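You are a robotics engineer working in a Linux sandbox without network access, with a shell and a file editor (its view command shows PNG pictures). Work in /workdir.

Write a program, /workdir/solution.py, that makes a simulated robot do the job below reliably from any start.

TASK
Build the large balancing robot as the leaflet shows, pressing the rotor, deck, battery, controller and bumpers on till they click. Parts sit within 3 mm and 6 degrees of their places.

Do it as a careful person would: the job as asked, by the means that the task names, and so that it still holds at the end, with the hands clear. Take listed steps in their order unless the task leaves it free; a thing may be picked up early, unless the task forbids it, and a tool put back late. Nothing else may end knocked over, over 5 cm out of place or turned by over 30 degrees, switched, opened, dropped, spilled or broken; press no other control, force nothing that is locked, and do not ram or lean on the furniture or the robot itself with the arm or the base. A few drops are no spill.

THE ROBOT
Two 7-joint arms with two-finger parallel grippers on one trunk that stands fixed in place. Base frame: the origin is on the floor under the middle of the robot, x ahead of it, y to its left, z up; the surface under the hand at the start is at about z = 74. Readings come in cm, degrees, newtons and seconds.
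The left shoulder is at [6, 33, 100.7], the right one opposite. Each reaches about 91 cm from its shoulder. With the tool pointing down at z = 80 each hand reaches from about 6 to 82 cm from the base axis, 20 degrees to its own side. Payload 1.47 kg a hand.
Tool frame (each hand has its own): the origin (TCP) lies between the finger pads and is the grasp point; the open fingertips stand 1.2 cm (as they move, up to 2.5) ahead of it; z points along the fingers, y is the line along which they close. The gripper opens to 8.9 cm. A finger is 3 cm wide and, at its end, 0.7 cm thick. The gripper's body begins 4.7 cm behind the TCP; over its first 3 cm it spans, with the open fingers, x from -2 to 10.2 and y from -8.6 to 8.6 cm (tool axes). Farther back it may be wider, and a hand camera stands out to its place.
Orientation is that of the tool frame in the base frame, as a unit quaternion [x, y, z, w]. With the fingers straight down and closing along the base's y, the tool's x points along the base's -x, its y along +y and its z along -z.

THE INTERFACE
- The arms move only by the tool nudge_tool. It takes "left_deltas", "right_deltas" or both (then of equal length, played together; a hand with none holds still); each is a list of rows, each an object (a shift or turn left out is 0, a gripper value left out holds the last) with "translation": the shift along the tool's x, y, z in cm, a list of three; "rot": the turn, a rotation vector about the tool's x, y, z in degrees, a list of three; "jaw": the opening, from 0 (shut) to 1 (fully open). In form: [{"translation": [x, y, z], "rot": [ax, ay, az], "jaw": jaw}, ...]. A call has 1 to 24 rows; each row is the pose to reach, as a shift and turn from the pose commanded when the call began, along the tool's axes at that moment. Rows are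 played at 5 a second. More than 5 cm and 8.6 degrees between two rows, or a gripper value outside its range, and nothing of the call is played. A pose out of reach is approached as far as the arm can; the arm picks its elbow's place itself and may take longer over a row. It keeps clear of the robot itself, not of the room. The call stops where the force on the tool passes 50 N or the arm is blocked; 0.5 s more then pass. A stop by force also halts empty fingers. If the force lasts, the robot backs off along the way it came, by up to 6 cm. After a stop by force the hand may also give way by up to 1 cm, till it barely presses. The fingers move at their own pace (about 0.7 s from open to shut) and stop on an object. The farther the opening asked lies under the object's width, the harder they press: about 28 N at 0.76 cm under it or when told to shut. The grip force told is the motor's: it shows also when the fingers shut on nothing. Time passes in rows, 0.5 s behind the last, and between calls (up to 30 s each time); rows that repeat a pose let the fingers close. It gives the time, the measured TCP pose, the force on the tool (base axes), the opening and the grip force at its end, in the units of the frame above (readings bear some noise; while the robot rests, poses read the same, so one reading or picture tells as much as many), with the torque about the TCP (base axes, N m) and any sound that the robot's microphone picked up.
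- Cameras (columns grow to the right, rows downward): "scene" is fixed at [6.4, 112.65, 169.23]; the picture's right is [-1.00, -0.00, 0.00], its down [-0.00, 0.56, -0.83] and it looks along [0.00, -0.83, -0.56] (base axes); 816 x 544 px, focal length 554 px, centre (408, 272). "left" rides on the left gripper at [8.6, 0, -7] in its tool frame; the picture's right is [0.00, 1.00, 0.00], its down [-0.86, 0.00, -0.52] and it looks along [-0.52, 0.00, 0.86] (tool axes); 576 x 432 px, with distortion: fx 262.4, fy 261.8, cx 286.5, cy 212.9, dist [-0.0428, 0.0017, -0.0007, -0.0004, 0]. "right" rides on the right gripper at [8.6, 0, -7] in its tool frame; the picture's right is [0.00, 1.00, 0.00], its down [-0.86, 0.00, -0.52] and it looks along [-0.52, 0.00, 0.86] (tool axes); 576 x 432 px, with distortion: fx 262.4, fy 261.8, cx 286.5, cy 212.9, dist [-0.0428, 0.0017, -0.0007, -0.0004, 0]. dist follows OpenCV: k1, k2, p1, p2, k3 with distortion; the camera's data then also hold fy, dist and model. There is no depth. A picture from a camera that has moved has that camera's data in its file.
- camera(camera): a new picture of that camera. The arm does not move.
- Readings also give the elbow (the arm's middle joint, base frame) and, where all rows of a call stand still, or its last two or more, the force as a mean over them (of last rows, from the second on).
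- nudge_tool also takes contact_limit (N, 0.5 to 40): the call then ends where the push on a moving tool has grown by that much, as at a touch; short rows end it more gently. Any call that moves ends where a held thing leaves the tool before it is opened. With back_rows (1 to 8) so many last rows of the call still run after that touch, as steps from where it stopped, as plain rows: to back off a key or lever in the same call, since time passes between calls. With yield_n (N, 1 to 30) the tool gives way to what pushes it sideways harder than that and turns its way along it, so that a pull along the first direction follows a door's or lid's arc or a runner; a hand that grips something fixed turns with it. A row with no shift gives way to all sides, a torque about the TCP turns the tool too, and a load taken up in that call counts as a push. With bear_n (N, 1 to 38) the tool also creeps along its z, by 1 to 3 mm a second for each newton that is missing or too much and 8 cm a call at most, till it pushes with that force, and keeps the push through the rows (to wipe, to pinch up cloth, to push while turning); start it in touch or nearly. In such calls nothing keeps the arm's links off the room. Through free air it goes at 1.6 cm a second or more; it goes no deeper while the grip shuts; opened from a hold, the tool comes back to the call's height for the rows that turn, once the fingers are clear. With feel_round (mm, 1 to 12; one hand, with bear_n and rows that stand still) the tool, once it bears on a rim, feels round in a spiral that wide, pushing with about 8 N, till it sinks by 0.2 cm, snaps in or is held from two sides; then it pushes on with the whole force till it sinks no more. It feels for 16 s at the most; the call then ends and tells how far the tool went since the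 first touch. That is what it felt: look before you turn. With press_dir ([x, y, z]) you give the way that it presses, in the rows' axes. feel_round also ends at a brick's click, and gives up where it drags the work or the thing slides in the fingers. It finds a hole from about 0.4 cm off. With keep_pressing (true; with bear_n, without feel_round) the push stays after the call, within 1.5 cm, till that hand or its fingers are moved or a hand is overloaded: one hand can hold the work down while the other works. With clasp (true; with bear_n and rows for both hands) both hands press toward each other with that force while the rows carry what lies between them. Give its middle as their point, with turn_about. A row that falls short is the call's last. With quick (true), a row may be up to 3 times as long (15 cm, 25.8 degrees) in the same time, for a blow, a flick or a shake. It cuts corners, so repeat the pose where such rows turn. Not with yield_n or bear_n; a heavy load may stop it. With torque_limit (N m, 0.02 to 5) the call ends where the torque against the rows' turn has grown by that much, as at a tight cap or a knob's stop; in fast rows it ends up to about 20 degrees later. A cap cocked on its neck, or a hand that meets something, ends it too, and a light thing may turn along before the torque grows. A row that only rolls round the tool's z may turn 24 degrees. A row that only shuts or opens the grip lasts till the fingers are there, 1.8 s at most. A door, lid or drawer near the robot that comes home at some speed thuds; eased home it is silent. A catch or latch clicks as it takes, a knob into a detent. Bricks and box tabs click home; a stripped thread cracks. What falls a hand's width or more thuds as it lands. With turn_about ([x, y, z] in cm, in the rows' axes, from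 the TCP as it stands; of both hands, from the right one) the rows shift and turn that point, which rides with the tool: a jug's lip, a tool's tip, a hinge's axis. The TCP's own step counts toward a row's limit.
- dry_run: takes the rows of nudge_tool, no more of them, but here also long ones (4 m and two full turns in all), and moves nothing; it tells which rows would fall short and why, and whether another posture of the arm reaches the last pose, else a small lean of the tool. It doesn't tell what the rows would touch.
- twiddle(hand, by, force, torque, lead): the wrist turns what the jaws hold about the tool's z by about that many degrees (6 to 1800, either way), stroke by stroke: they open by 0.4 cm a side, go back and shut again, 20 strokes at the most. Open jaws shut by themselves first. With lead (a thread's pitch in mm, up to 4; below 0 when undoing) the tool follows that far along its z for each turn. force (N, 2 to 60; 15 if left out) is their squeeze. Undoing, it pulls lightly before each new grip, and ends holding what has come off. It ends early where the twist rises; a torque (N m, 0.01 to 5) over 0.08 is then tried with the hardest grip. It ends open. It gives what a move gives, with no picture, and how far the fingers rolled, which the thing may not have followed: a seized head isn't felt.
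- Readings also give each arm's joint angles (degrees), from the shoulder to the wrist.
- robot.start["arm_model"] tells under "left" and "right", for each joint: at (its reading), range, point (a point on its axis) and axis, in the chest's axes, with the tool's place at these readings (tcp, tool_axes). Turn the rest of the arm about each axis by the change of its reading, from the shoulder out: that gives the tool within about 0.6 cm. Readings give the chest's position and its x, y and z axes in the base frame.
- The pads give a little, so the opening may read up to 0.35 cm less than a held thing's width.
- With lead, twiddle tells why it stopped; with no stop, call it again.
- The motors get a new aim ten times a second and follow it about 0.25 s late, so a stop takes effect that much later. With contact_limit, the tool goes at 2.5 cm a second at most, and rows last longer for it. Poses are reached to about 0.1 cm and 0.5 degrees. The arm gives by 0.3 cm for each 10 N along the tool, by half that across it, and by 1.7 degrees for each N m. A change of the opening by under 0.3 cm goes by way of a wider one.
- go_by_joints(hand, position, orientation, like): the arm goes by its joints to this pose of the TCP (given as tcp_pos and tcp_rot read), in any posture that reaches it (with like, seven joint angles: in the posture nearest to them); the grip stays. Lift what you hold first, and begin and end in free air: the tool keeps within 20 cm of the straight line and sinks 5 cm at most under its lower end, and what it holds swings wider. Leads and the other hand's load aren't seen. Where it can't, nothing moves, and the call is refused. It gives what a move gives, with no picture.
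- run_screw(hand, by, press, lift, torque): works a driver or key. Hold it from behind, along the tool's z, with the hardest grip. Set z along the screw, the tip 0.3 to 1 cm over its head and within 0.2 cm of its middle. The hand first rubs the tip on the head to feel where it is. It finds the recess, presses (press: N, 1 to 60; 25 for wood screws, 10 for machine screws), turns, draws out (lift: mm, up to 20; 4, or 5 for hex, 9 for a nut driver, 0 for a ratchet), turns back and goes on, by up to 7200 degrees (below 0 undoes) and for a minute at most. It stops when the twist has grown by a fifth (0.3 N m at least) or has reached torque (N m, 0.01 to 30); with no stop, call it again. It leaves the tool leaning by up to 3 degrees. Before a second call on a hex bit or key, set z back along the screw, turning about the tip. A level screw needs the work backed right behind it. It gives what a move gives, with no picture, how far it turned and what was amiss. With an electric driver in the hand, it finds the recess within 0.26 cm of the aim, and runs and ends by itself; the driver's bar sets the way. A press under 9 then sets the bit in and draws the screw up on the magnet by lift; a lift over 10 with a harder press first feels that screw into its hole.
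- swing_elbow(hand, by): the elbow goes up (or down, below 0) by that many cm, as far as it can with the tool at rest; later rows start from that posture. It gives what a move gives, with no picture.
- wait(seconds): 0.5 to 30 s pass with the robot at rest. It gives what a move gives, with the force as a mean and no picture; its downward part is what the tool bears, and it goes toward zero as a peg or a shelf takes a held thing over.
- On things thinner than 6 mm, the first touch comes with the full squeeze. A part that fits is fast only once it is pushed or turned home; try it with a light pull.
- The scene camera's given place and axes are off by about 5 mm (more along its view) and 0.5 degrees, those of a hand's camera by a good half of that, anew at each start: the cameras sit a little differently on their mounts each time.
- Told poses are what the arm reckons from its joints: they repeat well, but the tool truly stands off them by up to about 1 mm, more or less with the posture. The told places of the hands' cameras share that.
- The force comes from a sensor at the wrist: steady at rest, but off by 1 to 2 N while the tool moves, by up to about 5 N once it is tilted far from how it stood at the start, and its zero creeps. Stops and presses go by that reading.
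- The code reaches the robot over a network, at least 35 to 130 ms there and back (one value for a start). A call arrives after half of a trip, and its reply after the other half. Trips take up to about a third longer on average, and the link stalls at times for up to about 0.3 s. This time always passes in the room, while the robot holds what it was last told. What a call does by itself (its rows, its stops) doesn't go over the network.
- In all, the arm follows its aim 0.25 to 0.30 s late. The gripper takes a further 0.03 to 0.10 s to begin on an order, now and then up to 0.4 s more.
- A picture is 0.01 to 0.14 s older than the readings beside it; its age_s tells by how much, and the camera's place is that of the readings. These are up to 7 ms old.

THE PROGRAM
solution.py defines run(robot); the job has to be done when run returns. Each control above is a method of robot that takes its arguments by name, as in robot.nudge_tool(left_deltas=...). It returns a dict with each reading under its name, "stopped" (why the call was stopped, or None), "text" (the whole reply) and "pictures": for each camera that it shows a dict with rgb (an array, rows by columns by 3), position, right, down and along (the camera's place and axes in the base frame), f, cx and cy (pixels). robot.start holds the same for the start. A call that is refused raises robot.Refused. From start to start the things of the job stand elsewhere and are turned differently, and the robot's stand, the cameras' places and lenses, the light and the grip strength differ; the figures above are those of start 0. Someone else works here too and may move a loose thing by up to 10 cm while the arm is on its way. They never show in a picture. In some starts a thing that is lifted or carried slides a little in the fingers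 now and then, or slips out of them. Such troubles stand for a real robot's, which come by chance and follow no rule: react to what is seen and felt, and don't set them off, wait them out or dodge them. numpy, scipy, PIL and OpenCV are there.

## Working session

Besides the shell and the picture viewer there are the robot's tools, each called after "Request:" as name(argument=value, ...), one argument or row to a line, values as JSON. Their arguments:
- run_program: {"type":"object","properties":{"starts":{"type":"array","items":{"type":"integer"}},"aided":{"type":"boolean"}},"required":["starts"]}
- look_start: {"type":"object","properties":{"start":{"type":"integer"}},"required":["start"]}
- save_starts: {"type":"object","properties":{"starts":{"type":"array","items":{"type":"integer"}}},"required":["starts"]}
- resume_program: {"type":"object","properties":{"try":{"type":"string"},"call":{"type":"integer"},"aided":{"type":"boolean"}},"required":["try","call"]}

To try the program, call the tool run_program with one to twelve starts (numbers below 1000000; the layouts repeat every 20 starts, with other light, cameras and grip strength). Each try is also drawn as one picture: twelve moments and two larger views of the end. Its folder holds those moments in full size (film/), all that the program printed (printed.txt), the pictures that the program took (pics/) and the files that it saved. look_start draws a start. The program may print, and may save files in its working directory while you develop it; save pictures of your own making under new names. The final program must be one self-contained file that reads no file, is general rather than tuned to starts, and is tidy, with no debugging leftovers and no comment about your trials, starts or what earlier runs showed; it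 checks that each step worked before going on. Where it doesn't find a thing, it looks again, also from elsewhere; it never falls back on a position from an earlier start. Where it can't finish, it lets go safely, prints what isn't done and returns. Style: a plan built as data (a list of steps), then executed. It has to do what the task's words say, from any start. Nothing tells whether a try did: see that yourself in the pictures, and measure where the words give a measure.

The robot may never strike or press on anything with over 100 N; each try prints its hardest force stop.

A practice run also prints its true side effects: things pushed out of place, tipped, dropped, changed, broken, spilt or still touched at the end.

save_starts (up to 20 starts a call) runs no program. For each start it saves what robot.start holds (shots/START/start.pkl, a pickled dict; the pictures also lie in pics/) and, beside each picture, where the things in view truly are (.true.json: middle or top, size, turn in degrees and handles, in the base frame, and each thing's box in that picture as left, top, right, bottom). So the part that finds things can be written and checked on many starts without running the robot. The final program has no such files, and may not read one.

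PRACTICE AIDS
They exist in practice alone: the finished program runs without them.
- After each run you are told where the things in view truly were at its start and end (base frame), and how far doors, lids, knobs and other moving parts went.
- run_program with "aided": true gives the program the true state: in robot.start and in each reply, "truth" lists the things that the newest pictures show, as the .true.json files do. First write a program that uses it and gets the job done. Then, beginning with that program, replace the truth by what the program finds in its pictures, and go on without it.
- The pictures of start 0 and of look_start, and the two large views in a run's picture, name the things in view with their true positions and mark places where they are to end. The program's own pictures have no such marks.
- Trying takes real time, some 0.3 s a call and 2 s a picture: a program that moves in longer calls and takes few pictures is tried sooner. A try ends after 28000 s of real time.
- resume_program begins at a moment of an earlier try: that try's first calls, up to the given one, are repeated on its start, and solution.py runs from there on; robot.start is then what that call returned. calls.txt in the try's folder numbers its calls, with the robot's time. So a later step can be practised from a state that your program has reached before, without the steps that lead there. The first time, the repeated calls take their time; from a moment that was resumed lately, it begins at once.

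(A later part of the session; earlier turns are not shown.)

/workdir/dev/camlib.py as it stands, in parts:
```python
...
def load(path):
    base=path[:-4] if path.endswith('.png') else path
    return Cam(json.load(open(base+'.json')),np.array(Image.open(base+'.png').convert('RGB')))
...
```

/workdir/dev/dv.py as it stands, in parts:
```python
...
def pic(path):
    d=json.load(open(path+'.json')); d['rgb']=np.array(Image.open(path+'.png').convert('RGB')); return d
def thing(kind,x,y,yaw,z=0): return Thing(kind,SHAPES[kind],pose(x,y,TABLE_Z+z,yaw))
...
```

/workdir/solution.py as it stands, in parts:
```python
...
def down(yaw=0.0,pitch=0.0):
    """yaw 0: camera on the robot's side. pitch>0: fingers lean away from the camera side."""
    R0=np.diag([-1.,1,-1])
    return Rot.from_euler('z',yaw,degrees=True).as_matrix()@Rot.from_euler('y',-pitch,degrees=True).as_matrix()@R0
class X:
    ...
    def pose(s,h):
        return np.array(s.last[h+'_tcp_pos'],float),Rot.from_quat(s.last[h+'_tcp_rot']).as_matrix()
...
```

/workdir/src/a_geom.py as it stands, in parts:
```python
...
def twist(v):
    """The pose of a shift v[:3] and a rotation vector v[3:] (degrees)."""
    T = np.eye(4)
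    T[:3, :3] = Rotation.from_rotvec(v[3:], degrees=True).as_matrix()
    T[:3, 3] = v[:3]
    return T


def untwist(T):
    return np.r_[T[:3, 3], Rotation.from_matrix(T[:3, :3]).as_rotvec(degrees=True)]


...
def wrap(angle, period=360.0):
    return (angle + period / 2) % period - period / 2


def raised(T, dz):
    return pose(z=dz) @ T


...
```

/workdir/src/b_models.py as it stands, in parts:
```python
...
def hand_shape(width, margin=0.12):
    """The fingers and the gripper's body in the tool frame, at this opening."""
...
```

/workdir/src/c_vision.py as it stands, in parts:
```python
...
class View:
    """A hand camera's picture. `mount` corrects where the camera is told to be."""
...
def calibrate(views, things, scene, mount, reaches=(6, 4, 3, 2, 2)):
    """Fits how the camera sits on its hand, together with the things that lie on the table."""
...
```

View /workdir/v/m.png

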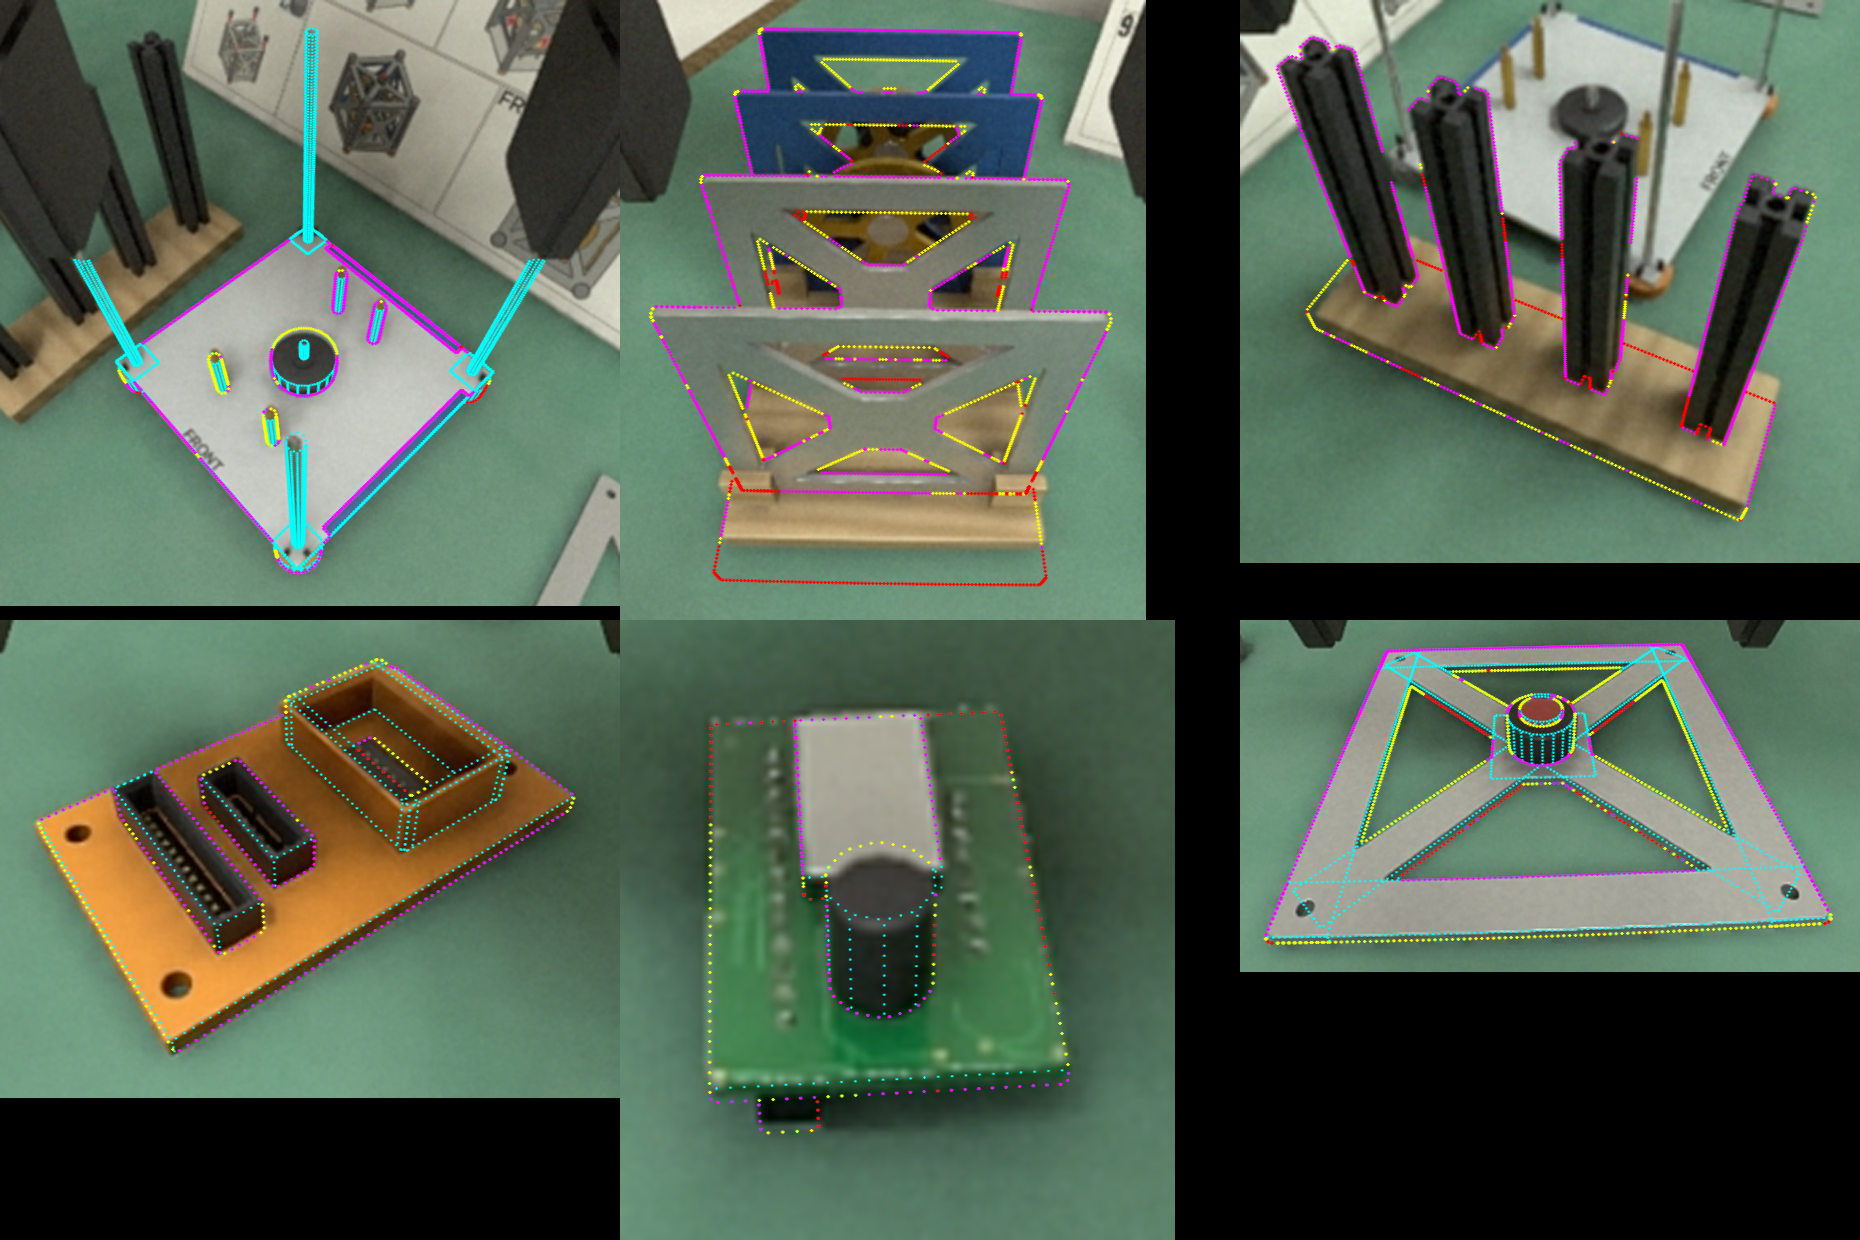

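```bash
cd /workdir
cat > src/e_arm.py <<'EOF'

# ---------------------------------------------------------------- the arms

SHOULDERS = {'left': np.array([6.0, 33.0, 100.7]), 'right': np.array([6.0, -33.0, 100.7])}
WRIST_BEHIND, WRIST_ASIDE, ARM_SPAN = 24.7, 7.6, 63.3
ROLL_GAP = 25.0
FULL_WIDTH = 8.88
DOWN = pose(pitch=180)


def tool_pose(x, y, z, yaw, lean=0.0):
    """Fingers down. At yaw 0 the camera is on the robot's side; `lean` lifts the fingers from it."""
    return pose(x, y, z, yaw) @ pose(pitch=-lean) @ DOWN


def tool_yaw(T):
    return float(np.degrees(np.arctan2(-T[0, 1], T[1, 1])))


class Arm:
    """One arm with its gripper and camera."""

    def __init__(self, robot, name):
        self.robot, self.name = robot, name
        self.shoulder = SHOULDERS[name]
        self.mount = np.eye(4)
        self.sounds = []
        self.read(robot.start)

    def read(self, reply):
        self.pose = np.eye(4)
        self.pose[:3, :3] = Rotation.from_quat(reply[self.name + '_tcp_rot']).as_matrix()
        self.pose[:3, 3] = reply[self.name + '_tcp_pos']
        self.force = np.array(reply[self.name + '_ft_force'], float)
        self.width = reply[self.name + '_width']
        self.joints = np.array(reply[self.name + '_joint angles'], float)
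        self.stopped = reply['stopped']
        self.reply = reply
        return reply

    def look(self):
        picture = self.robot.camera(camera=self.name)['pictures'][self.name]
        return View(picture, self.mount, hand_shape(self.width))

    def bearing(self, T):
        dx, dy = T[:2, 3] - self.shoulder[:2]
        return float(np.degrees(np.arctan2(dy, dx)))

    def roll(self, T):
        """The last joint's turn from the middle of its range, with the elbow upright."""
        return wrap(tool_yaw(T) - self.bearing(T) - 180)

    def stretch(self, T):
        """Distance from the shoulder to the wrist with the tool at T."""
        towards = T[:3, 3] - WRIST_BEHIND * T[:3, 2] - self.shoulder
        along = towards @ T[:3, 2]
        return float(np.hypot(along, np.linalg.norm(towards - along * T[:3, 2]) - WRIST_ASIDE))

    def reaches(self, T):
        return 24 < self.stretch(T) <= ARM_SPAN and abs(self.roll(T)) <= 180 - ROLL_GAP

    def play(self, poses, width=None, **options):
        """One call that takes the tool through these poses."""
        rows = []
        for T in poses:
            step = untwist(inv(self.pose) @ T)
            rows.append({'translation': step[:3].tolist(), 'rot': step[3:].tolist()})
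            if width is not None:
                rows[-1]['jaw'] = float(np.clip(width / FULL_WIDTH, 0, 1))
        return self.read(self.robot.nudge_tool(**{self.name + '_deltas': rows}, **options))

    def follow(self, poses, width=None, **options):
        """Plays a path of any length; False if the arm was stopped on it."""
        for first in range(0, len(poses), 23):
            chunk = poses[first:first + 23]
            self.play([*line(self.pose, chunk[0]), *chunk[1:]][:24], width, **options)
            if self.stopped:
                return False
        return True

    def sweep(self, start, end):
        """A path round the shoulder on which the last joint stays off its stops."""
        def polar(T):
            lean = np.degrees(np.arcsin(np.clip(T[2, 0], -1, 1)))
            return np.array([np.linalg.norm(T[:2, 3] - self.shoulder[:2]), self.bearing(T), T[2, 3],
                             self.roll(T), lean])

        a, b = polar(start), polar(end)
        change = b - a
        distance = np.linalg.norm([change[0], np.radians(change[1]) * max(a[0], b[0]), change[2]])
        turn = np.hypot(change[1] + change[3], change[4])
        path = []
        for share in eased(max(distance / 4.5, turn / 8.0)):
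            radius, bearing, z, roll, lean = a + share * change
            x, y = self.shoulder[:2] + radius * np.array([np.cos(np.radians(bearing)), np.sin(np.radians(bearing))])
            path.append(tool_pose(x, y, z, bearing + roll + 180, lean))
        return path


def eased(count):
    """Shares of a way of `count` full steps, with a half step at each end."""
    if count <= 0.5:
        return np.array([1.0])
    steps = np.r_[0.5, np.ones(int(np.ceil(count)) - 1), 0.5]
    return np.cumsum(steps) / steps.sum()


def line(start, end, step=4.8):
    """A straight path in rows of at most `step` cm and 8.4 degrees."""
    change = untwist(inv(start) @ end)
    count = int(np.ceil(max(np.linalg.norm(change[:3]) / step, np.linalg.norm(change[3:]) / 8.4, EPS)))
    return [start @ twist(change * k / count) for k in range(1, count + 1)]

EOF
cat > dev/e1.py <<'EOF'
import time
def extra(a):
    return [l for l in a.reply['text'].split('\n') if not l.startswith(('left_','right_','chest','time_s','left joints','right joints'))]
def st(a,tag=''):
    print(tag,a.reply['time_s'],np.round(a.pose[:3,3],2),'F',a.force,'w',a.width,'q',a.joints,'stop',a.stopped,extra(a))
def run(robot):
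    L,R=Arm(robot,'left'),Arm(robot,'right')
    t0=time.time()
    def go(a,T,**k):
        a.follow(a.sweep(a.pose,T),**k)
    for a,(x,y) in ((R,(47,-27)),(L,(46,27))):
        st(a,'start')
        j7=a.joints[6]*(-1 if a.name=='right' else 1)
        print('roll',a.roll(a.pose),j7)
        b=a.bearing(pose(x,y))
        rolls=[-135,-45,45,135] if a.roll(a.pose)<0 else [135,45,-45,-135]
        for r in rolls:
            go(a,tool_pose(x,y,107,b+r+180)); v=a.look(); st(a,r)
            print('   cam',np.round(untwist(inv(a.pose@CAMERA_MOUNT)@v.told),3))
        if a is R: go(a,tool_pose(35,-45,107,b+r+180-20))
    print('real',time.time()-t0)
    tr={}
    for c in ('left','right','scene'):
        for t in robot.camera(camera=c).get('truth',[]): tr[(t['name'],tuple(t['centre']))]=t
    for t in robot.start['truth']: tr[(t['name'],tuple(t['centre']))]=t
    import json; json.dump(list(tr.values()),open('truth.json','w'))
    fl=[t for t in tr.values() if 'floor' in t['name']][0]
    x,y,_=fl['centre']; a=L; b=a.bearing(pose(x,y))
    for r in rolls[::-1]:
        go(a,tool_pose(x,y,95,b+r+180)); v=a.look(); st(a,r)
        print('   cam',np.round(untwist(inv(a.pose@CAMERA_MOUNT)@v.told),3),a.stretch(a.pose))
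    if TEST:
        yaw=min([fl['yaw']+90*k for k in range(4)],key=lambda w:abs(wrap(w-b-180)))
        go(a,tool_pose(x,y,95,yaw),width=5); a.follow(line(a.pose,tool_pose(x,y,78.4,yaw),3),contact_limit=8); st(a,'down')
        a.play([a.pose]*4,width=0); st(a,'grip'); a.look()
        a.follow(line(a.pose,raised(a.pose,1),0.5),contact_limit=15); st(a,'lift');  a.look()
        if not a.stopped:
            a.follow(line(a.pose,pose(-8,-1)@a.pose,2),contact_limit=15); st(a,'shift')
            a.follow(line(a.pose,raised(a.pose,-1.5),0.3),contact_limit=5); st(a,'set')
        a.play([a.pose]*4,width=5); a.follow(line(a.pose,raised(a.pose,17))); st(a,'up'); a.look()
TEST=True
EOF
cat src/[a-y]_*.py dev/e1.py > solution.py
```

```text
(no output)
```

Request:
run_program(
  starts=[0],
  aided=true,
)

```text
start 0: the program ran to its end; ended at 63 s after 39 calls; force stops 0; side effects: none; picture: runs/006_start0/film.png
truly, at the start (base frame, cm): cube floor plate middle [53.2, 5.8, 81.5], turned -97.0 degrees; slotted post middle [43.0, 18.3, 81.4], turned -90.0 degrees; slotted post middle [47.6, 18.3, 81.4], turned -90.0 degrees; slotted post middle [52.2, 18.3, 81.4], turned -90.0 degrees; slotted post middle [56.8, 18.3, 81.4], turned -90.0 degrees; plain face middle [39.2, 33.2, 81.2], turned -65.0 degrees; plain face middle [44.2, 35.6, 81.2], turned -65.0 degrees; blue drive face middle [48.6, 37.6, 81.2], turned -65.0 degrees; blue drive face middle [53.7, 39.9, 81.2], turned -65.0 degrees; cube top plate middle [51.8, -17.3, 74.9], turned -178.0 degrees; brass rotor middle [35.2, -8.0, 74.7], turned 114.0 degrees; orange deck middle [30.6, -22.0, 74.8], turned -85.0 degrees; black battery middle [52.5, -41.7, 77.2], turned -174.0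 degrees; green controller middle [34.7, -30.5, 75.0], turned -156.0 degrees; round bumper middle [42.4, -29.0, 74.7], turned 125.0 degrees; round bumper middle [67.6, -30.2, 74.7], turned 163.0 degrees
truly, at the end (base frame, cm): cube floor plate middle [45.0, 4.7, 81.5], turned -96.0 degrees; slotted post middle [43.0, 18.3, 81.4], turned -90.0 degrees; slotted post middle [47.6, 18.3, 81.4], turned -90.0 degrees; slotted post middle [52.2, 18.3, 81.4], turned -90.0 degrees; slotted post middle [56.8, 18.3, 81.4], turned -90.0 degrees; plain face middle [39.2, 33.2, 81.2], turned -65.0 degrees; plain face middle [44.2, 35.6, 81.2], turned -65.0 degrees; blue drive face middle [48.6, 37.6, 81.2], turned -65.0 degrees; blue drive face middle [53.7, 39.9, 81.2], turned -65.0 degrees; cube top plate middle [51.8, -17.3, 74.9], turned -178.0 degrees; brass rotor middle [35.2, -8.0, 74.7], turned 114.0 degrees; orange deck middle [30.6, -22.0, 74.8], turned -85.0 degrees; black battery middle [52.5, -41.7, 77.2], turned -174.0 degrees; green controller middle [34.7, -30.5, 75.0], turned -156.0 degrees; round bumper middle [42.4, -29.0, 74.7], turned 125.0 degrees; round bumper middle [67.6, -30.2, 74.7], turned 163.0 degrees
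.7 -138.5] stop None []
roll -148.1464424922661 -138.5
-135 15.8 [ 46.01  27.02 107.02] F [-0.1 -0.1 -0.1] w 8.88 q [  48.4  -17.8  -33.8  114.7  -10.    80.6 -126. ] stop None []
   cam [-0.092  0.07  -0.022 -0.103 -0.029  0.085]
-45 19.1 [ 46.    26.97 106.97] F [ 0.   0.2 -0.3] w 8.88 q [ 33.7 -15.8 -21.7 115.1  -5.8  79.5 -39.6] stop None []
   cam [-0.057 -0.066 -0.174  0.016 -0.078  0.114]
45 22.5 [ 45.97  27.01 107.04] F [-0.3 -0.1  0.1] w 8.88 q [ 23.8 -15.1 -13.2 115.3  -3.6  79.3  47.9] stop None []
   cam [ 0.127 -0.017 -0.1    0.046 -0.078  0.103]
135 25.8 [ 46.01  26.99 106.96] F [-0.8  0.  -0.1] w 8.88 q [ 12.1 -14.4  -3.2 115.   -0.6  79.5 135.9] stop None []
   cam [ 0.046  0.089 -0.043 -0.076 -0.071 -0.108]
real 30.144600868225098
135 28.5 [53.14  5.7  95.12] F [-0.2 -0.2  0.1] w 8.88 q [ 23.1  15.    7.8 100.8  -2.2  64.3 136.5] stop None []
   cam [ 0.072  0.069 -0.04  -0.004 -0.026  0.207] 50.62402410202962
45 31.8 [53.15  5.82 94.96] F [-0.2  0.   0.1] w 8.88 q [ 14.9  15.5  16.8 101.   -4.9  64.1  48.1] stop None []
   cam [ 0.084 -0.041 -0.144  0.093 -0.114  0.039] 50.484945629743095
-45 35.1 [53.23  5.82 94.95] F [-0.1  0.3  0.2] w 8.88 q [  6.4  16.6  26.5 100.8  -8.   64.5 -39.3] stop None []
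   cam [-0.08  -0.032 -0.155 -0.024 -0.042  0.109] 50.52564767547616
-135 38.5 [53.19  5.83 95.02] F [-0.1 -0.2  0. ] w 8.88 q [  -0.8   18.    35.   100.4  -11.1   65.2 -127.4] stop None []
   cam [-0.074  0.097 -0.066 -0.09  -0.056  0.176] 50.64799406926844
down 50.7 [53.23  5.69 78.37] F [ 0.  -0.1  0.2] w 5.0 q [ 18.1  29.2  12.8 110.6  -9.5  40.9  29.5] stop None []
grip 52.7 [53.25  5.77 78.42] F [0.  0.3 0.4] w 3.51 q [ 18.   29.2  12.8 110.6  -9.5  40.9  29.3] stop None []
lift 54.1 [53.23  5.77 79.4 ] F [-0.5  0.1 -2.2] w 0.49 q [ 17.9  28.1  13.  110.5  -9.1  42.2  29.2] stop None []
shift 58.0 [45.26  4.73 79.38] F [ 0.5  0.  -3.6] w 0.49 q [ 20.7  18.6  15.1 125.4  -8.2  36.5  34.6] stop None []
set 59.1 [45.25  4.74 79.38] F [ 0.4  0.1 -3.2] w 0.49 q [ 20.7  18.6  15.1 125.4  -8.1  36.6  34.6] stop stopped in row 3 (left hand): the force on the tool changed by as much as was asked; the commanded pose now lies on the row's line, as far along as the tool got ["stopped in row 3 (left hand): the force on the tool changed by as much as was asked; the commanded pose now lies on the row's line, as far along as the tool got"]
up 63.2 [45.29  4.77 96.33] F [-0.1  0.2 -0.1] w 5.05 q [ 18.9   2.8  17.1 114.5  -1.   62.4  29.4] stop None []
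```

```bash
cd /workdir
python3 - <<'EOF'
s=open('dev/e1.py').read()
s=s.replace("TEST=True","TEST=False").replace("def st(a,tag=''):\n","def st(a,tag=''):\n    if not a.stopped: return\n")
s=s.replace("            print('   cam',np.round(untwist(inv(a.pose@CAMERA_MOUNT)@v.told),3))","            LOG.append((a.name,a.pose,v.told,a.joints))")
s=s.replace("        print('   cam',np.round(untwist(inv(a.pose@CAMERA_MOUNT)@v.told),3),a.stretch(a.pose))","        LOG.append((a.name,a.pose,v.told,a.joints))")
s=s.replace("    if TEST:","    import pickle; pickle.dump(LOG,open('log.pkl','wb'))\n    if TEST:").replace("import time","import time\nLOG=[]")
s=s.replace("        print('roll',a.roll(a.pose),j7)\n","").replace("    print('real',time.time()-t0)\n","")
s=s.replace("""    for c in ('left','right','scene'):
        for t in robot.camera(camera=c).get('truth',[]): tr[(t['name'],tuple(t['centre']))]=t
""","""    for t in L.reply.get('truth',[])+R.reply.get('truth',[]): tr[(t['name'],tuple(t['centre']))]=t
""")
open('dev/e1.py','w').write(s)
EOF
cat src/[a-y]_*.py dev/e1.py > solution.py
```

```text
(no output)
```

Request:
run_program(
  starts=[0,1,3,6,9,13,16],
  aided=true,
)

```text
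start 0: the program ran to its end; ended at 38 s after 25 calls; force stops 0; side effects: none; picture: runs/007_start0/film.png
truly, at the start (base frame, cm): cube floor plate middle [53.2, 5.8, 81.5], turned -97.0 degrees; slotted post middle [43.0, 18.3, 81.4], turned -90.0 degrees; slotted post middle [47.6, 18.3, 81.4], turned -90.0 degrees; slotted post middle [52.2, 18.3, 81.4], turned -90.0 degrees; slotted post middle [56.8, 18.3, 81.4], turned -90.0 degrees; plain face middle [39.2, 33.2, 81.2], turned -65.0 degrees; plain face middle [44.2, 35.6, 81.2], turned -65.0 degrees; blue drive face middle [48.6, 37.6, 81.2], turned -65.0 degrees; blue drive face middle [53.7, 39.9, 81.2], turned -65.0 degrees; cube top plate middle [51.8, -17.3, 74.9], turned -178.0 degrees; brass rotor middle [35.2, -8.0, 74.7], turned 114.0 degrees; orange deck middle [30.6, -22.0, 74.8], turned -85.0 degrees; black battery middle [52.5, -41.7, 77.2], turned -174.0 degrees; green controller middle [34.7, -30.5, 75.0], turned -156.0 degrees; round bumper middle [42.4, -29.0, 74.7], turned 125.0 degrees; round bumper middle [67.6, -30.2, 74.7], turned 163.0 degrees
truly, at the end (base frame, cm): cube floor plate middle [53.2, 5.8, 81.5], turned -97.0 degrees; slotted post middle [43.0, 18.3, 81.4], turned -90.0 degrees; slotted post middle [47.6, 18.3, 81.4], turned -90.0 degrees; slotted post middle [52.2, 18.3, 81.4], turned -90.0 degrees; slotted post middle [56.8, 18.3, 81.4], turned -90.0 degrees; plain face middle [39.2, 33.2, 81.2], turned -65.0 degrees; plain face middle [44.2, 35.6, 81.2], turned -65.0 degrees; blue drive face middle [48.6, 37.6, 81.2], turned -65.0 degrees; blue drive face middle [53.7, 39.9, 81.2], turned -65.0 degrees; cube top plate middle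 [51.8, -17.3, 74.9], turned -178.0 degrees; brass rotor middle [35.2, -8.0, 74.7], turned 114.0 degrees; orange deck middle [30.6, -22.0, 74.8], turned -85.0 degrees; black battery middle [52.5, -41.7, 77.2], turned -174.0 degrees; green controller middle [34.7, -30.5, 75.0], turned -156.0 degrees; round bumper middle [42.4, -29.0, 74.7], turned 125.0 degrees; round bumper middle [67.6, -30.2, 74.7], turned 163.0 degrees

start 1: the program ran to its end; ended at 38 s after 25 calls; force stops 0; side effects: none; picture: runs/007_start1/film.png
truly, at the start (base frame, cm): cube floor plate middle [61.4, 19.5, 81.5], turned 23.0 degrees; slotted post middle [37.9, 37.9, 81.4], turned -89.0 degrees; slotted post middle [42.5, 38.0, 81.4], turned -89.0 degrees; slotted post middle [47.1, 38.2, 81.4], turned -89.0 degrees; slotted post middle [51.7, 38.3, 81.4], turned -89.0 degrees; plain face middle [49.4, 49.9, 81.2], turned -55.0 degrees; plain face middle [54.0, 53.1, 81.2], turned -55.0 degrees; blue drive face middle [57.9, 55.8, 81.2], turned -55.0 degrees; blue drive face middle [62.5, 59.0, 81.2], turned -55.0 degrees; cube top plate middle [59.4, -1.8, 74.9], turned -107.0 degrees; brass rotor middle [42.9, 28.6, 74.7], turned -13.0 degrees; orange deck middle [57.7, -28.8, 74.8], turned -154.0 degrees; black battery middle [41.7, -12.8, 77.2], turned -106.0 degrees; green controller middle [46.3, -20.5, 75.0], turned -160.0 degrees; round bumper middle [74.2, -9.5, 74.7], turned 124.0 degrees; round bumper middle [72.3, -2.7, 74.7], turned 40.0 degrees
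truly, at the end (base frame, cm): cube floor plate middle [61.4, 19.5, 81.5], turned 23.0 degrees; slotted post middle [37.9, 37.9, 81.4], turned -89.0 degrees; slotted post middle [42.5, 38.0, 81.4], turned -89.0 degrees; slotted post middle [47.1, 38.2, 81.4], turned -89.0 degrees; slotted post middle [51.7, 38.3, 81.4], turned -89.0 degrees; plain face middle [49.4, 49.9, 81.2], turned -55.0 degrees; plain face middle [54.0, 53.1, 81.2], turned -55.0 degrees; blue drive face middle [57.9, 55.8, 81.2], turned -55.0 degrees; blue drive face middle [62.5, 59.0, 81.2], turned -55.0 degrees; cube top plate middle [59.4, -1.8, 74.9], turned -107.0 degrees; brass rotor middle [42.9, 28.6, 74.7], turned -13.0 degrees; orange deck middle [57.7, -28.8, 74.8], turned -154.0 degrees; black battery middle [41.7, -12.8, 77.2], turned -106.0 degrees; green controller middle [46.3, -20.5, 75.0], turned -160.0 degrees; round bumper middle [74.2, -9.5, 74.7], turned 124.0 degrees; round bumper middle [72.3, -2.7, 74.7], turned 40.0 degrees

start 3: the program ran to its end; ended at 39 s after 25 calls; force stops 0; side effects: none; picture: runs/007_start3/film.png
truly, at the start (base frame, cm): cube floor plate middle [63.1, 0.9, 81.5], turned -100.0 degrees; slotted post middle [53.1, 15.3, 81.4], turned -88.0 degrees; slotted post middle [57.7, 15.4, 81.4], turned -88.0 degrees; slotted post middle [62.3, 15.6, 81.4], turned -88.0 degrees; slotted post middle [66.9, 15.8, 81.4], turned -88.0 degrees; plain face middle [48.9, 30.7, 81.2], turned -62.0 degrees; plain face middle [53.9, 33.3, 81.2], turned -62.0 degrees; blue drive face middle [58.1, 35.5, 81.2], turned -62.0 degrees; blue drive face middle [63.1, 38.2, 81.2], turned -62.0 degrees; cube top plate middle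 [59.4, -19.9, 74.9], turned 136.0 degrees; brass rotor middle [44.7, 5.5, 74.7], turned 19.0 degrees; orange deck middle [62.6, -51.6, 74.8], turned -123.0 degrees; black battery middle [37.3, -38.2, 77.2], turned 19.0 degrees; green controller middle [41.5, -29.6, 75.0], turned -156.0 degrees; round bumper middle [42.1, -3.4, 74.7], turned 93.0 degrees; round bumper middle [53.6, -39.8, 74.7], turned 18.0 degrees
truly, at the end (base frame, cm): cube floor plate middle [63.1, 0.9, 81.5], turned -100.0 degrees; slotted post middle [53.1, 15.3, 81.4], turned -88.0 degrees; slotted post middle [57.7, 15.4, 81.4], turned -88.0 degrees; slotted post middle [62.3, 15.6, 81.4], turned -88.0 degrees; slotted post middle [66.9, 15.8, 81.4], turned -88.0 degrees; plain face middle [48.9, 30.7, 81.2], turned -62.0 degrees; plain face middle [53.9, 33.3, 81.2], turned -62.0 degrees; blue drive face middle [58.1, 35.5, 81.2], turned -62.0 degrees; blue drive face middle [63.1, 38.2, 81.2], turned -62.0 degrees; cube top plate middle [59.4, -19.9, 74.9], turned 136.0 degrees; brass rotor middle [44.7, 5.5, 74.7], turned 19.0 degrees; orange deck middle [62.6, -51.6, 74.8], turned -123.0 degrees; black battery middle [37.3, -38.2, 77.2], turned 19.0 degrees; green controller middle [41.5, -29.6, 75.0], turned -156.0 degrees; round bumper middle [42.1, -3.4, 74.7], turned 93.0 degrees; round bumper middle [53.6, -39.8, 74.7], turned 18.0 degrees

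start 6: the program ran to its end; ended at 39 s after 25 calls; force stops 0; side effects: none; picture: runs/007_start6/film.png
truly, at the start (base frame, cm): cube floor plate middle [46.5, 13.9, 81.5], turned 93.0 degrees; slotted post middle [28.1, 26.7, 81.4], turned -82.0 degrees; slotted post middle [32.7, 27.3, 81.4], turned -82.0 degrees; slotted post middle [37.3, 28.0, 81.4], turned -82.0 degrees; slotted post middle [41.8, 28.6, 81.4], turned -82.0 degrees; plain face middle [30.8, 41.8, 81.2], turned -97.0 degrees; plain face middle [36.3, 41.1, 81.2], turned -97.0 degrees; blue drive face middle [41.1, 40.5, 81.2], turned -97.0 degrees; blue drive face middle [46.7, 39.9, 81.2], turned -97.0 degrees; cube top plate middle [47.0, -16.0, 74.9], turned 71.0 degrees; brass rotor middle [30.0, -11.5, 74.7], turned 143.0 degrees; orange deck middle [39.4, -35.5, 74.8], turned -75.0 degrees; black battery middle [34.3, 14.2, 77.2], turned 8.0 degrees; green controller middle [62.1, -20.7, 75.0], turned -89.0 degrees; round bumper middle [60.5, -26.7, 74.7], turned 4.0 degrees; round bumper middle [32.3, 5.7, 74.7], turned 29.0 degrees
truly, at the end (base frame, cm): cube floor plate middle [46.5, 13.9, 81.5], turned 93.0 degrees; slotted post middle [28.1, 26.7, 81.4], turned -82.0 degrees; slotted post middle [32.7, 27.3, 81.4], turned -82.0 degrees; slotted post middle [37.3, 28.0, 81.4], turned -82.0 degrees; slotted post middle [41.8, 28.6, 81.4], turned -82.0 degrees; plain face middle [30.8, 41.8, 81.2], turned -97.0 degrees; plain face middle [36.3, 41.1, 81.2], turned -97.0 degrees; blue drive face middle [41.1, 40.5, 81.2], turned -97.0 degrees; blue drive face middle [46.7, 39.9, 81.2], turned -97.0 degrees; cube top plate middle [47.0,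 -16.0, 74.9], turned 71.0 degrees; brass rotor middle [30.0, -11.5, 74.7], turned 143.0 degrees; orange deck middle [39.4, -35.5, 74.8], turned -75.0 degrees; black battery middle [34.3, 14.2, 77.2], turned 8.0 degrees; green controller middle [62.1, -20.7, 75.0], turned -89.0 degrees; round bumper middle [60.5, -26.7, 74.7], turned 4.0 degrees; round bumper middle [32.3, 5.7, 74.7], turned 29.0 degrees

start 9: the program ran to its end; ended at 41 s after 25 calls; force stops 0; side effects: none; picture: runs/007_start9/film.png
truly, at the start (base frame, cm): cube floor plate middle [42.3, 1.0, 81.5], turned 128.0 degrees; slotted post middle [34.5, 17.6, 81.4], turned -93.0 degrees; slotted post middle [39.1, 17.4, 81.4], turned -93.0 degrees; slotted post middle [43.7, 17.1, 81.4], turned -93.0 degrees; slotted post middle [48.3, 16.9, 81.4], turned -93.0 degrees; plain face middle [39.2, 36.8, 81.2], turned -119.0 degrees; plain face middle [44.1, 34.0, 81.2], turned -119.0 degrees; blue drive face middle [48.3, 31.7, 81.2], turned -119.0 degrees; blue drive face middle [53.2, 29.0, 81.2], turned -119.0 degrees; cube top plate middle [48.0, -21.5, 74.9], turned -87.0 degrees; brass rotor middle [32.8, -19.4, 74.7], turned 138.0 degrees; orange deck middle [59.5, -51.8, 74.8], turned 153.0 degrees; black battery middle [46.3, -36.6, 77.2], turned -41.0 degrees; green controller middle [32.0, -35.4, 75.0], turned 97.0 degrees; round bumper middle [26.7, -47.3, 74.7], turned -104.0 degrees; round bumper middle [44.6, -42.6, 74.7], turned -19.0 degrees
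truly, at the end (base frame, cm): cube floor plate middle [42.3, 1.0, 81.5], turned 128.0 degrees; slotted post middle [34.5, 17.6, 81.4], turned -93.0 degrees; slotted post middle [39.1, 17.4, 81.4], turned -93.0 degrees; slotted post middle [43.7, 17.1, 81.4], turned -93.0 degrees; slotted post middle [48.3, 16.9, 81.4], turned -93.0 degrees; plain face middle [39.2, 36.8, 81.2], turned -119.0 degrees; plain face middle [44.1, 34.0, 81.2], turned -119.0 degrees; blue drive face middle [48.3, 31.7, 81.2], turned -119.0 degrees; blue drive face middle [53.2, 29.0, 81.2], turned -119.0 degrees; cube top plate middle [48.0, -21.5, 74.9], turned -87.0 degrees; brass rotor middle [32.8, -19.4, 74.7], turned 138.0 degrees; orange deck middle [59.5, -51.8, 74.8], turned 153.0 degrees; black battery middle [46.3, -36.6, 77.2], turned -41.0 degrees; green controller middle [32.0, -35.4, 75.0], turned 97.0 degrees; round bumper middle [26.7, -47.3, 74.7], turned -104.0 degrees; round bumper middle [44.6, -42.6, 74.7], turned -19.0 degrees

start 13: the program ran to its end; ended at 39 s after 25 calls; force stops 0; side effects: none; picture: runs/007_start13/film.png
truly, at the start (base frame, cm): cube floor plate middle [45.3, 2.2, 81.5], turned 180.0 degrees; slotted post middle [31.5, 16.5, 81.4], turned -97.0 degrees; slotted post middle [36.1, 15.9, 81.4], turned -97.0 degrees; slotted post middle [40.6, 15.3, 81.4], turned -97.0 degrees; slotted post middle [45.2, 14.7, 81.4], turned -97.0 degrees; plain face middle [26.8, 28.6, 81.2], turned -88.0 degrees; plain face middle [32.4, 28.8, 81.2], turned -88.0 degrees; blue drive face middle [37.3, 28.9, 81.2], turned -88.0 degrees; blue drive face middle [42.9, 29.1, 81.2], turned -88.0 degrees; cube top plate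 middle [44.9, -23.8, 74.9], turned -25.0 degrees; brass rotor middle [26.3, -21.1, 74.7], turned -85.0 degrees; orange deck middle [28.2, -32.5, 74.8], turned 105.0 degrees; black battery middle [51.8, -45.2, 77.2], turned 98.0 degrees; green controller middle [27.8, -1.2, 75.0], turned -149.0 degrees; round bumper middle [39.8, -11.3, 74.7], turned 94.0 degrees; round bumper middle [37.5, -43.4, 74.7], turned 89.0 degrees
truly, at the end (base frame, cm): cube floor plate middle [45.3, 2.2, 81.5], turned 180.0 degrees; slotted post middle [31.5, 16.5, 81.4], turned -97.0 degrees; slotted post middle [36.1, 15.9, 81.4], turned -97.0 degrees; slotted post middle [40.6, 15.3, 81.4], turned -97.0 degrees; slotted post middle [45.2, 14.7, 81.4], turned -97.0 degrees; plain face middle [26.8, 28.6, 81.2], turned -88.0 degrees; plain face middle [32.4, 28.8, 81.2], turned -88.0 degrees; blue drive face middle [37.3, 28.9, 81.2], turned -88.0 degrees; blue drive face middle [42.9, 29.1, 81.2], turned -88.0 degrees; cube top plate middle [44.9, -23.8, 74.9], turned -25.0 degrees; brass rotor middle [26.3, -21.1, 74.7], turned -85.0 degrees; orange deck middle [28.2, -32.5, 74.8], turned 105.0 degrees; black battery middle [51.8, -45.2, 77.2], turned 98.0 degrees; green controller middle [27.8, -1.2, 75.0], turned -149.0 degrees; round bumper middle [39.8, -11.3, 74.7], turned 94.0 degrees; round bumper middle [37.5, -43.4, 74.7], turned 89.0 degrees

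start 16: the program ran to its end; ended at 39 s after 25 calls; force stops 0; side effects: none; picture: runs/007_start16/film.png
truly, at the start (base frame, cm): cube floor plate middle [36.5, 9.7, 81.5], turned 1.0 degrees; slotted post middle [43.3, 24.7, 81.4], turned -80.0 degrees; slotted post middle [47.9, 25.5, 81.4], turned -80.0 degrees; slotted post middle [52.4, 26.3, 81.4], turned -80.0 degrees; slotted post middle [56.9, 27.1, 81.4], turned -80.0 degrees; plain face middle [28.2, 38.5, 81.2], turned -89.0 degrees; plain face middle [33.8, 38.6, 81.2], turned -89.0 degrees; blue drive face middle [38.6, 38.6, 81.2], turned -89.0 degrees; blue drive face middle [44.2, 38.7, 81.2], turned -89.0 degrees; cube top plate middle [45.8, -18.8, 74.9], turned -180.0 degrees; brass rotor middle [52.9, 13.4, 74.7], turned 68.0 degrees; orange deck middle [31.6, -11.1, 74.8], turned 95.0 degrees; black battery middle [27.7, -32.9, 77.2], turned -58.0 degrees; green controller middle [32.3, -25.5, 75.0], turned 82.0 degrees; round bumper middle [41.7, -31.5, 74.7], turned 10.0 degrees; round bumper middle [36.9, -34.3, 74.7], turned 3.0 degrees
truly, at the end (base frame, cm): cube floor plate middle [36.5, 9.7, 81.5], turned 1.0 degrees; slotted post middle [43.3, 24.7, 81.4], turned -80.0 degrees; slotted post middle [47.9, 25.5, 81.4], turned -80.0 degrees; slotted post middle [52.4, 26.3, 81.4], turned -80.0 degrees; slotted post middle [56.9, 27.1, 81.4], turned -80.0 degrees; plain face middle [28.2, 38.5, 81.2], turned -89.0 degrees; plain face middle [33.8, 38.6, 81.2], turned -89.0 degrees; blue drive face middle [38.6, 38.6, 81.2], turned -89.0 degrees; blue drive face middle [44.2, 38.7, 81.2], turned -89.0 degrees; cube top plate middle [45.8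, -18.8, 74.9], turned -180.0 degrees; brass rotor middle [52.9, 13.4, 74.7], turned 68.0 degrees; orange deck middle [31.6, -11.1, 74.8], turned 95.0 degrees; black battery middle [27.7, -32.9, 77.2], turned -58.0 degrees; green controller middle [32.3, -25.5, 75.0], turned 82.0 degrees; round bumper middle [41.7, -31.5, 74.7], turned 10.0 degrees; round bumper middle [36.9, -34.3, 74.7], turned 3.0 degrees
```

```bash
cd /workdir/dev && cat > data.py <<'EOF'
from dv import *
KIND={'cube floor plate':'floor','slotted post':'post','plain face':'plain face','blue drive face':'drive face','cube top plate':'top','brass rotor':'rotor','orange deck':'deck','black battery':'battery','green controller':'controller','round bumper':'bumper'}
def truth_things(s):
    T={}
    for c in ['scene','left','right']:
        for t in json.load(open(f'/workdir/shots/{s%20}/pics/000_{c}.true.json'))['things']: T[(t['name'],tuple(t['centre']))]=t
    out=[]
    for t in T.values():
        k=KIND[t['name']]; x,y,_=t['centre']; yaw=t['yaw']
        th=thing(k,x,y,yaw,t['foot_top_z'][0]-74)
        if k=='drive face': th.pose=th.pose@pose(0,0.7,0)
        out.append(th)
    for rack,kinds in (('post rack',['post']),('face rack',['plain face','drive face'])):
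        P=[t for t in out if t.kind in kinds]; c=np.mean([t.pose[:3,3] for t in P],0)
        P.sort(key=lambda t:t.pose[0,3]); d=P[-1].pose[:2,3]-P[0].pose[:2,3]
        yaw=np.degrees(np.arctan2(d[1],d[0]))-90
        out.append(thing(rack,c[0],c[1],yaw))
    return out
def views_of(run,h,width=8.88,mount=np.eye(4)):
    H=hand_shape(width)
    return [View(pic(f[:-4]),mount,H) for f in sorted(glob.glob(f'/workdir/runs/{run}/pics/*_{h}.png'))]
EOF
cat > t2.py <<'EOF'
from data import *
for s in (0,1,3,6,9,13,16):
    run=f'007_start{s}'
    LOG=pickle.load(open(f'/workdir/runs/{run}/log.pkl','rb'))
    for h in ('left','right'):
        sc=truth_things(s); tr={id(t):t.pose.copy() for t in sc}
        V=views_of(run,h)[1:]
        th=[t for t in sc if t.kind in('floor','top','rotor','deck')]
        m=calibrate(V,th,sc,np.eye(4))
        off=np.array([(told[:3,3]-(T@CAMERA_MOUNT)[:3,3]) for n,T,told,q in LOG if n==h])
        t=[t for t in th if t.kind==('floor' if h=='left' else 'top')][0]
        print(s,h,untwist(m),'err',t.pose[:3,3]-tr[id(t)][:3,3],'told-tcp',off[-4:].mean(0),off[-4:].std(0))
EOF
python3 t2.py
```

```text
0 left [ 0.175  0.346  0.225  0.213 -0.337 -0.226] err [ 0.098 -0.091 -0.015] told-tcp [ 0.104 -0.073  0.125] [0.042 0.017 0.008]
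0 right [0.029 0.06  0.067 0.095 0.174 0.083] err [ 0.116 -0.019  0.007] told-tcp [ 0.01  -0.017 -0.089] [0.026 0.02  0.022]
1 left [-0.094 -0.029 -0.459 -0.351  0.138 -0.065] err [-0.057 -0.086 -0.033] told-tcp [-0.132 -0.093  0.125] [0.017 0.034 0.015]
1 right [ 0.132  0.229 -0.432  0.216  0.081  0.064] err [ 0.031  0.058 -0.001] told-tcp [-0.023 -0.013 -0.108] [0.011 0.035 0.01 ]
3 left [-0.061 -0.042  0.792  0.215 -0.147  0.106] err [ 0.101 -0.109 -0.031] told-tcp [-0.028 -0.094  0.069] [0.044 0.021 0.054]
3 right [ 0.1    0.166  0.008  0.056 -0.093 -0.063] err [ 0.029 -0.099  0.011] told-tcp [-0.009 -0.019 -0.063] [0.026 0.024 0.005]
6 left [ 0.128  0.158  0.067  0.131 -0.059  0.107] err [ 0.031  0.126 -0.012] told-tcp [-0.043  0.099  0.105] [0.022 0.018 0.02 ]
6 right [-0.053 -0.046 -0.084  0.089 -0.048 -0.077] err [ 0.076  0.002 -0.003] told-tcp [-0.025  0.005 -0.081] [0.036 0.025 0.033]
9 left [-0.066 -0.054  0.19  -0.058  0.271 -0.313] err [-0.092  0.057 -0.012] told-tcp [0.082 0.079 0.117] [0.022 0.007 0.016]
9 right [-0.014  0.226 -0.14  -0.31   0.284  0.153] err [-0.069  0.03   0.007] told-tcp [ 0.033  0.005 -0.074] [0.025 0.021 0.014]
13 left [ 0.23   0.15   0.277 -0.084  0.168 -0.24 ] err [ 0.004  0.199 -0.011] told-tcp [0.042 0.131 0.119] [0.033 0.015 0.011]
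13 right [ 0.136 -0.091 -0.068 -0.12  -0.21  -0.081] err [ 0.039 -0.038  0.003] told-tcp [ 0.005 -0.004 -0.097] [0.034 0.015 0.017]
16 left [-0.078 -0.172 -0.611 -0.173 -0.042 -0.198] err [ 0.007 -0.151 -0.042] told-tcp [ 0.02  -0.107  0.106] [0.03  0.027 0.01 ]
16 right [ 0.095 -0.435 -0.041 -0.308 -0.045 -0.036] err [-0.099 -0.14   0.003] told-tcp [-0.    -0.005 -0.067] [0.023 0.029 0.024]
```

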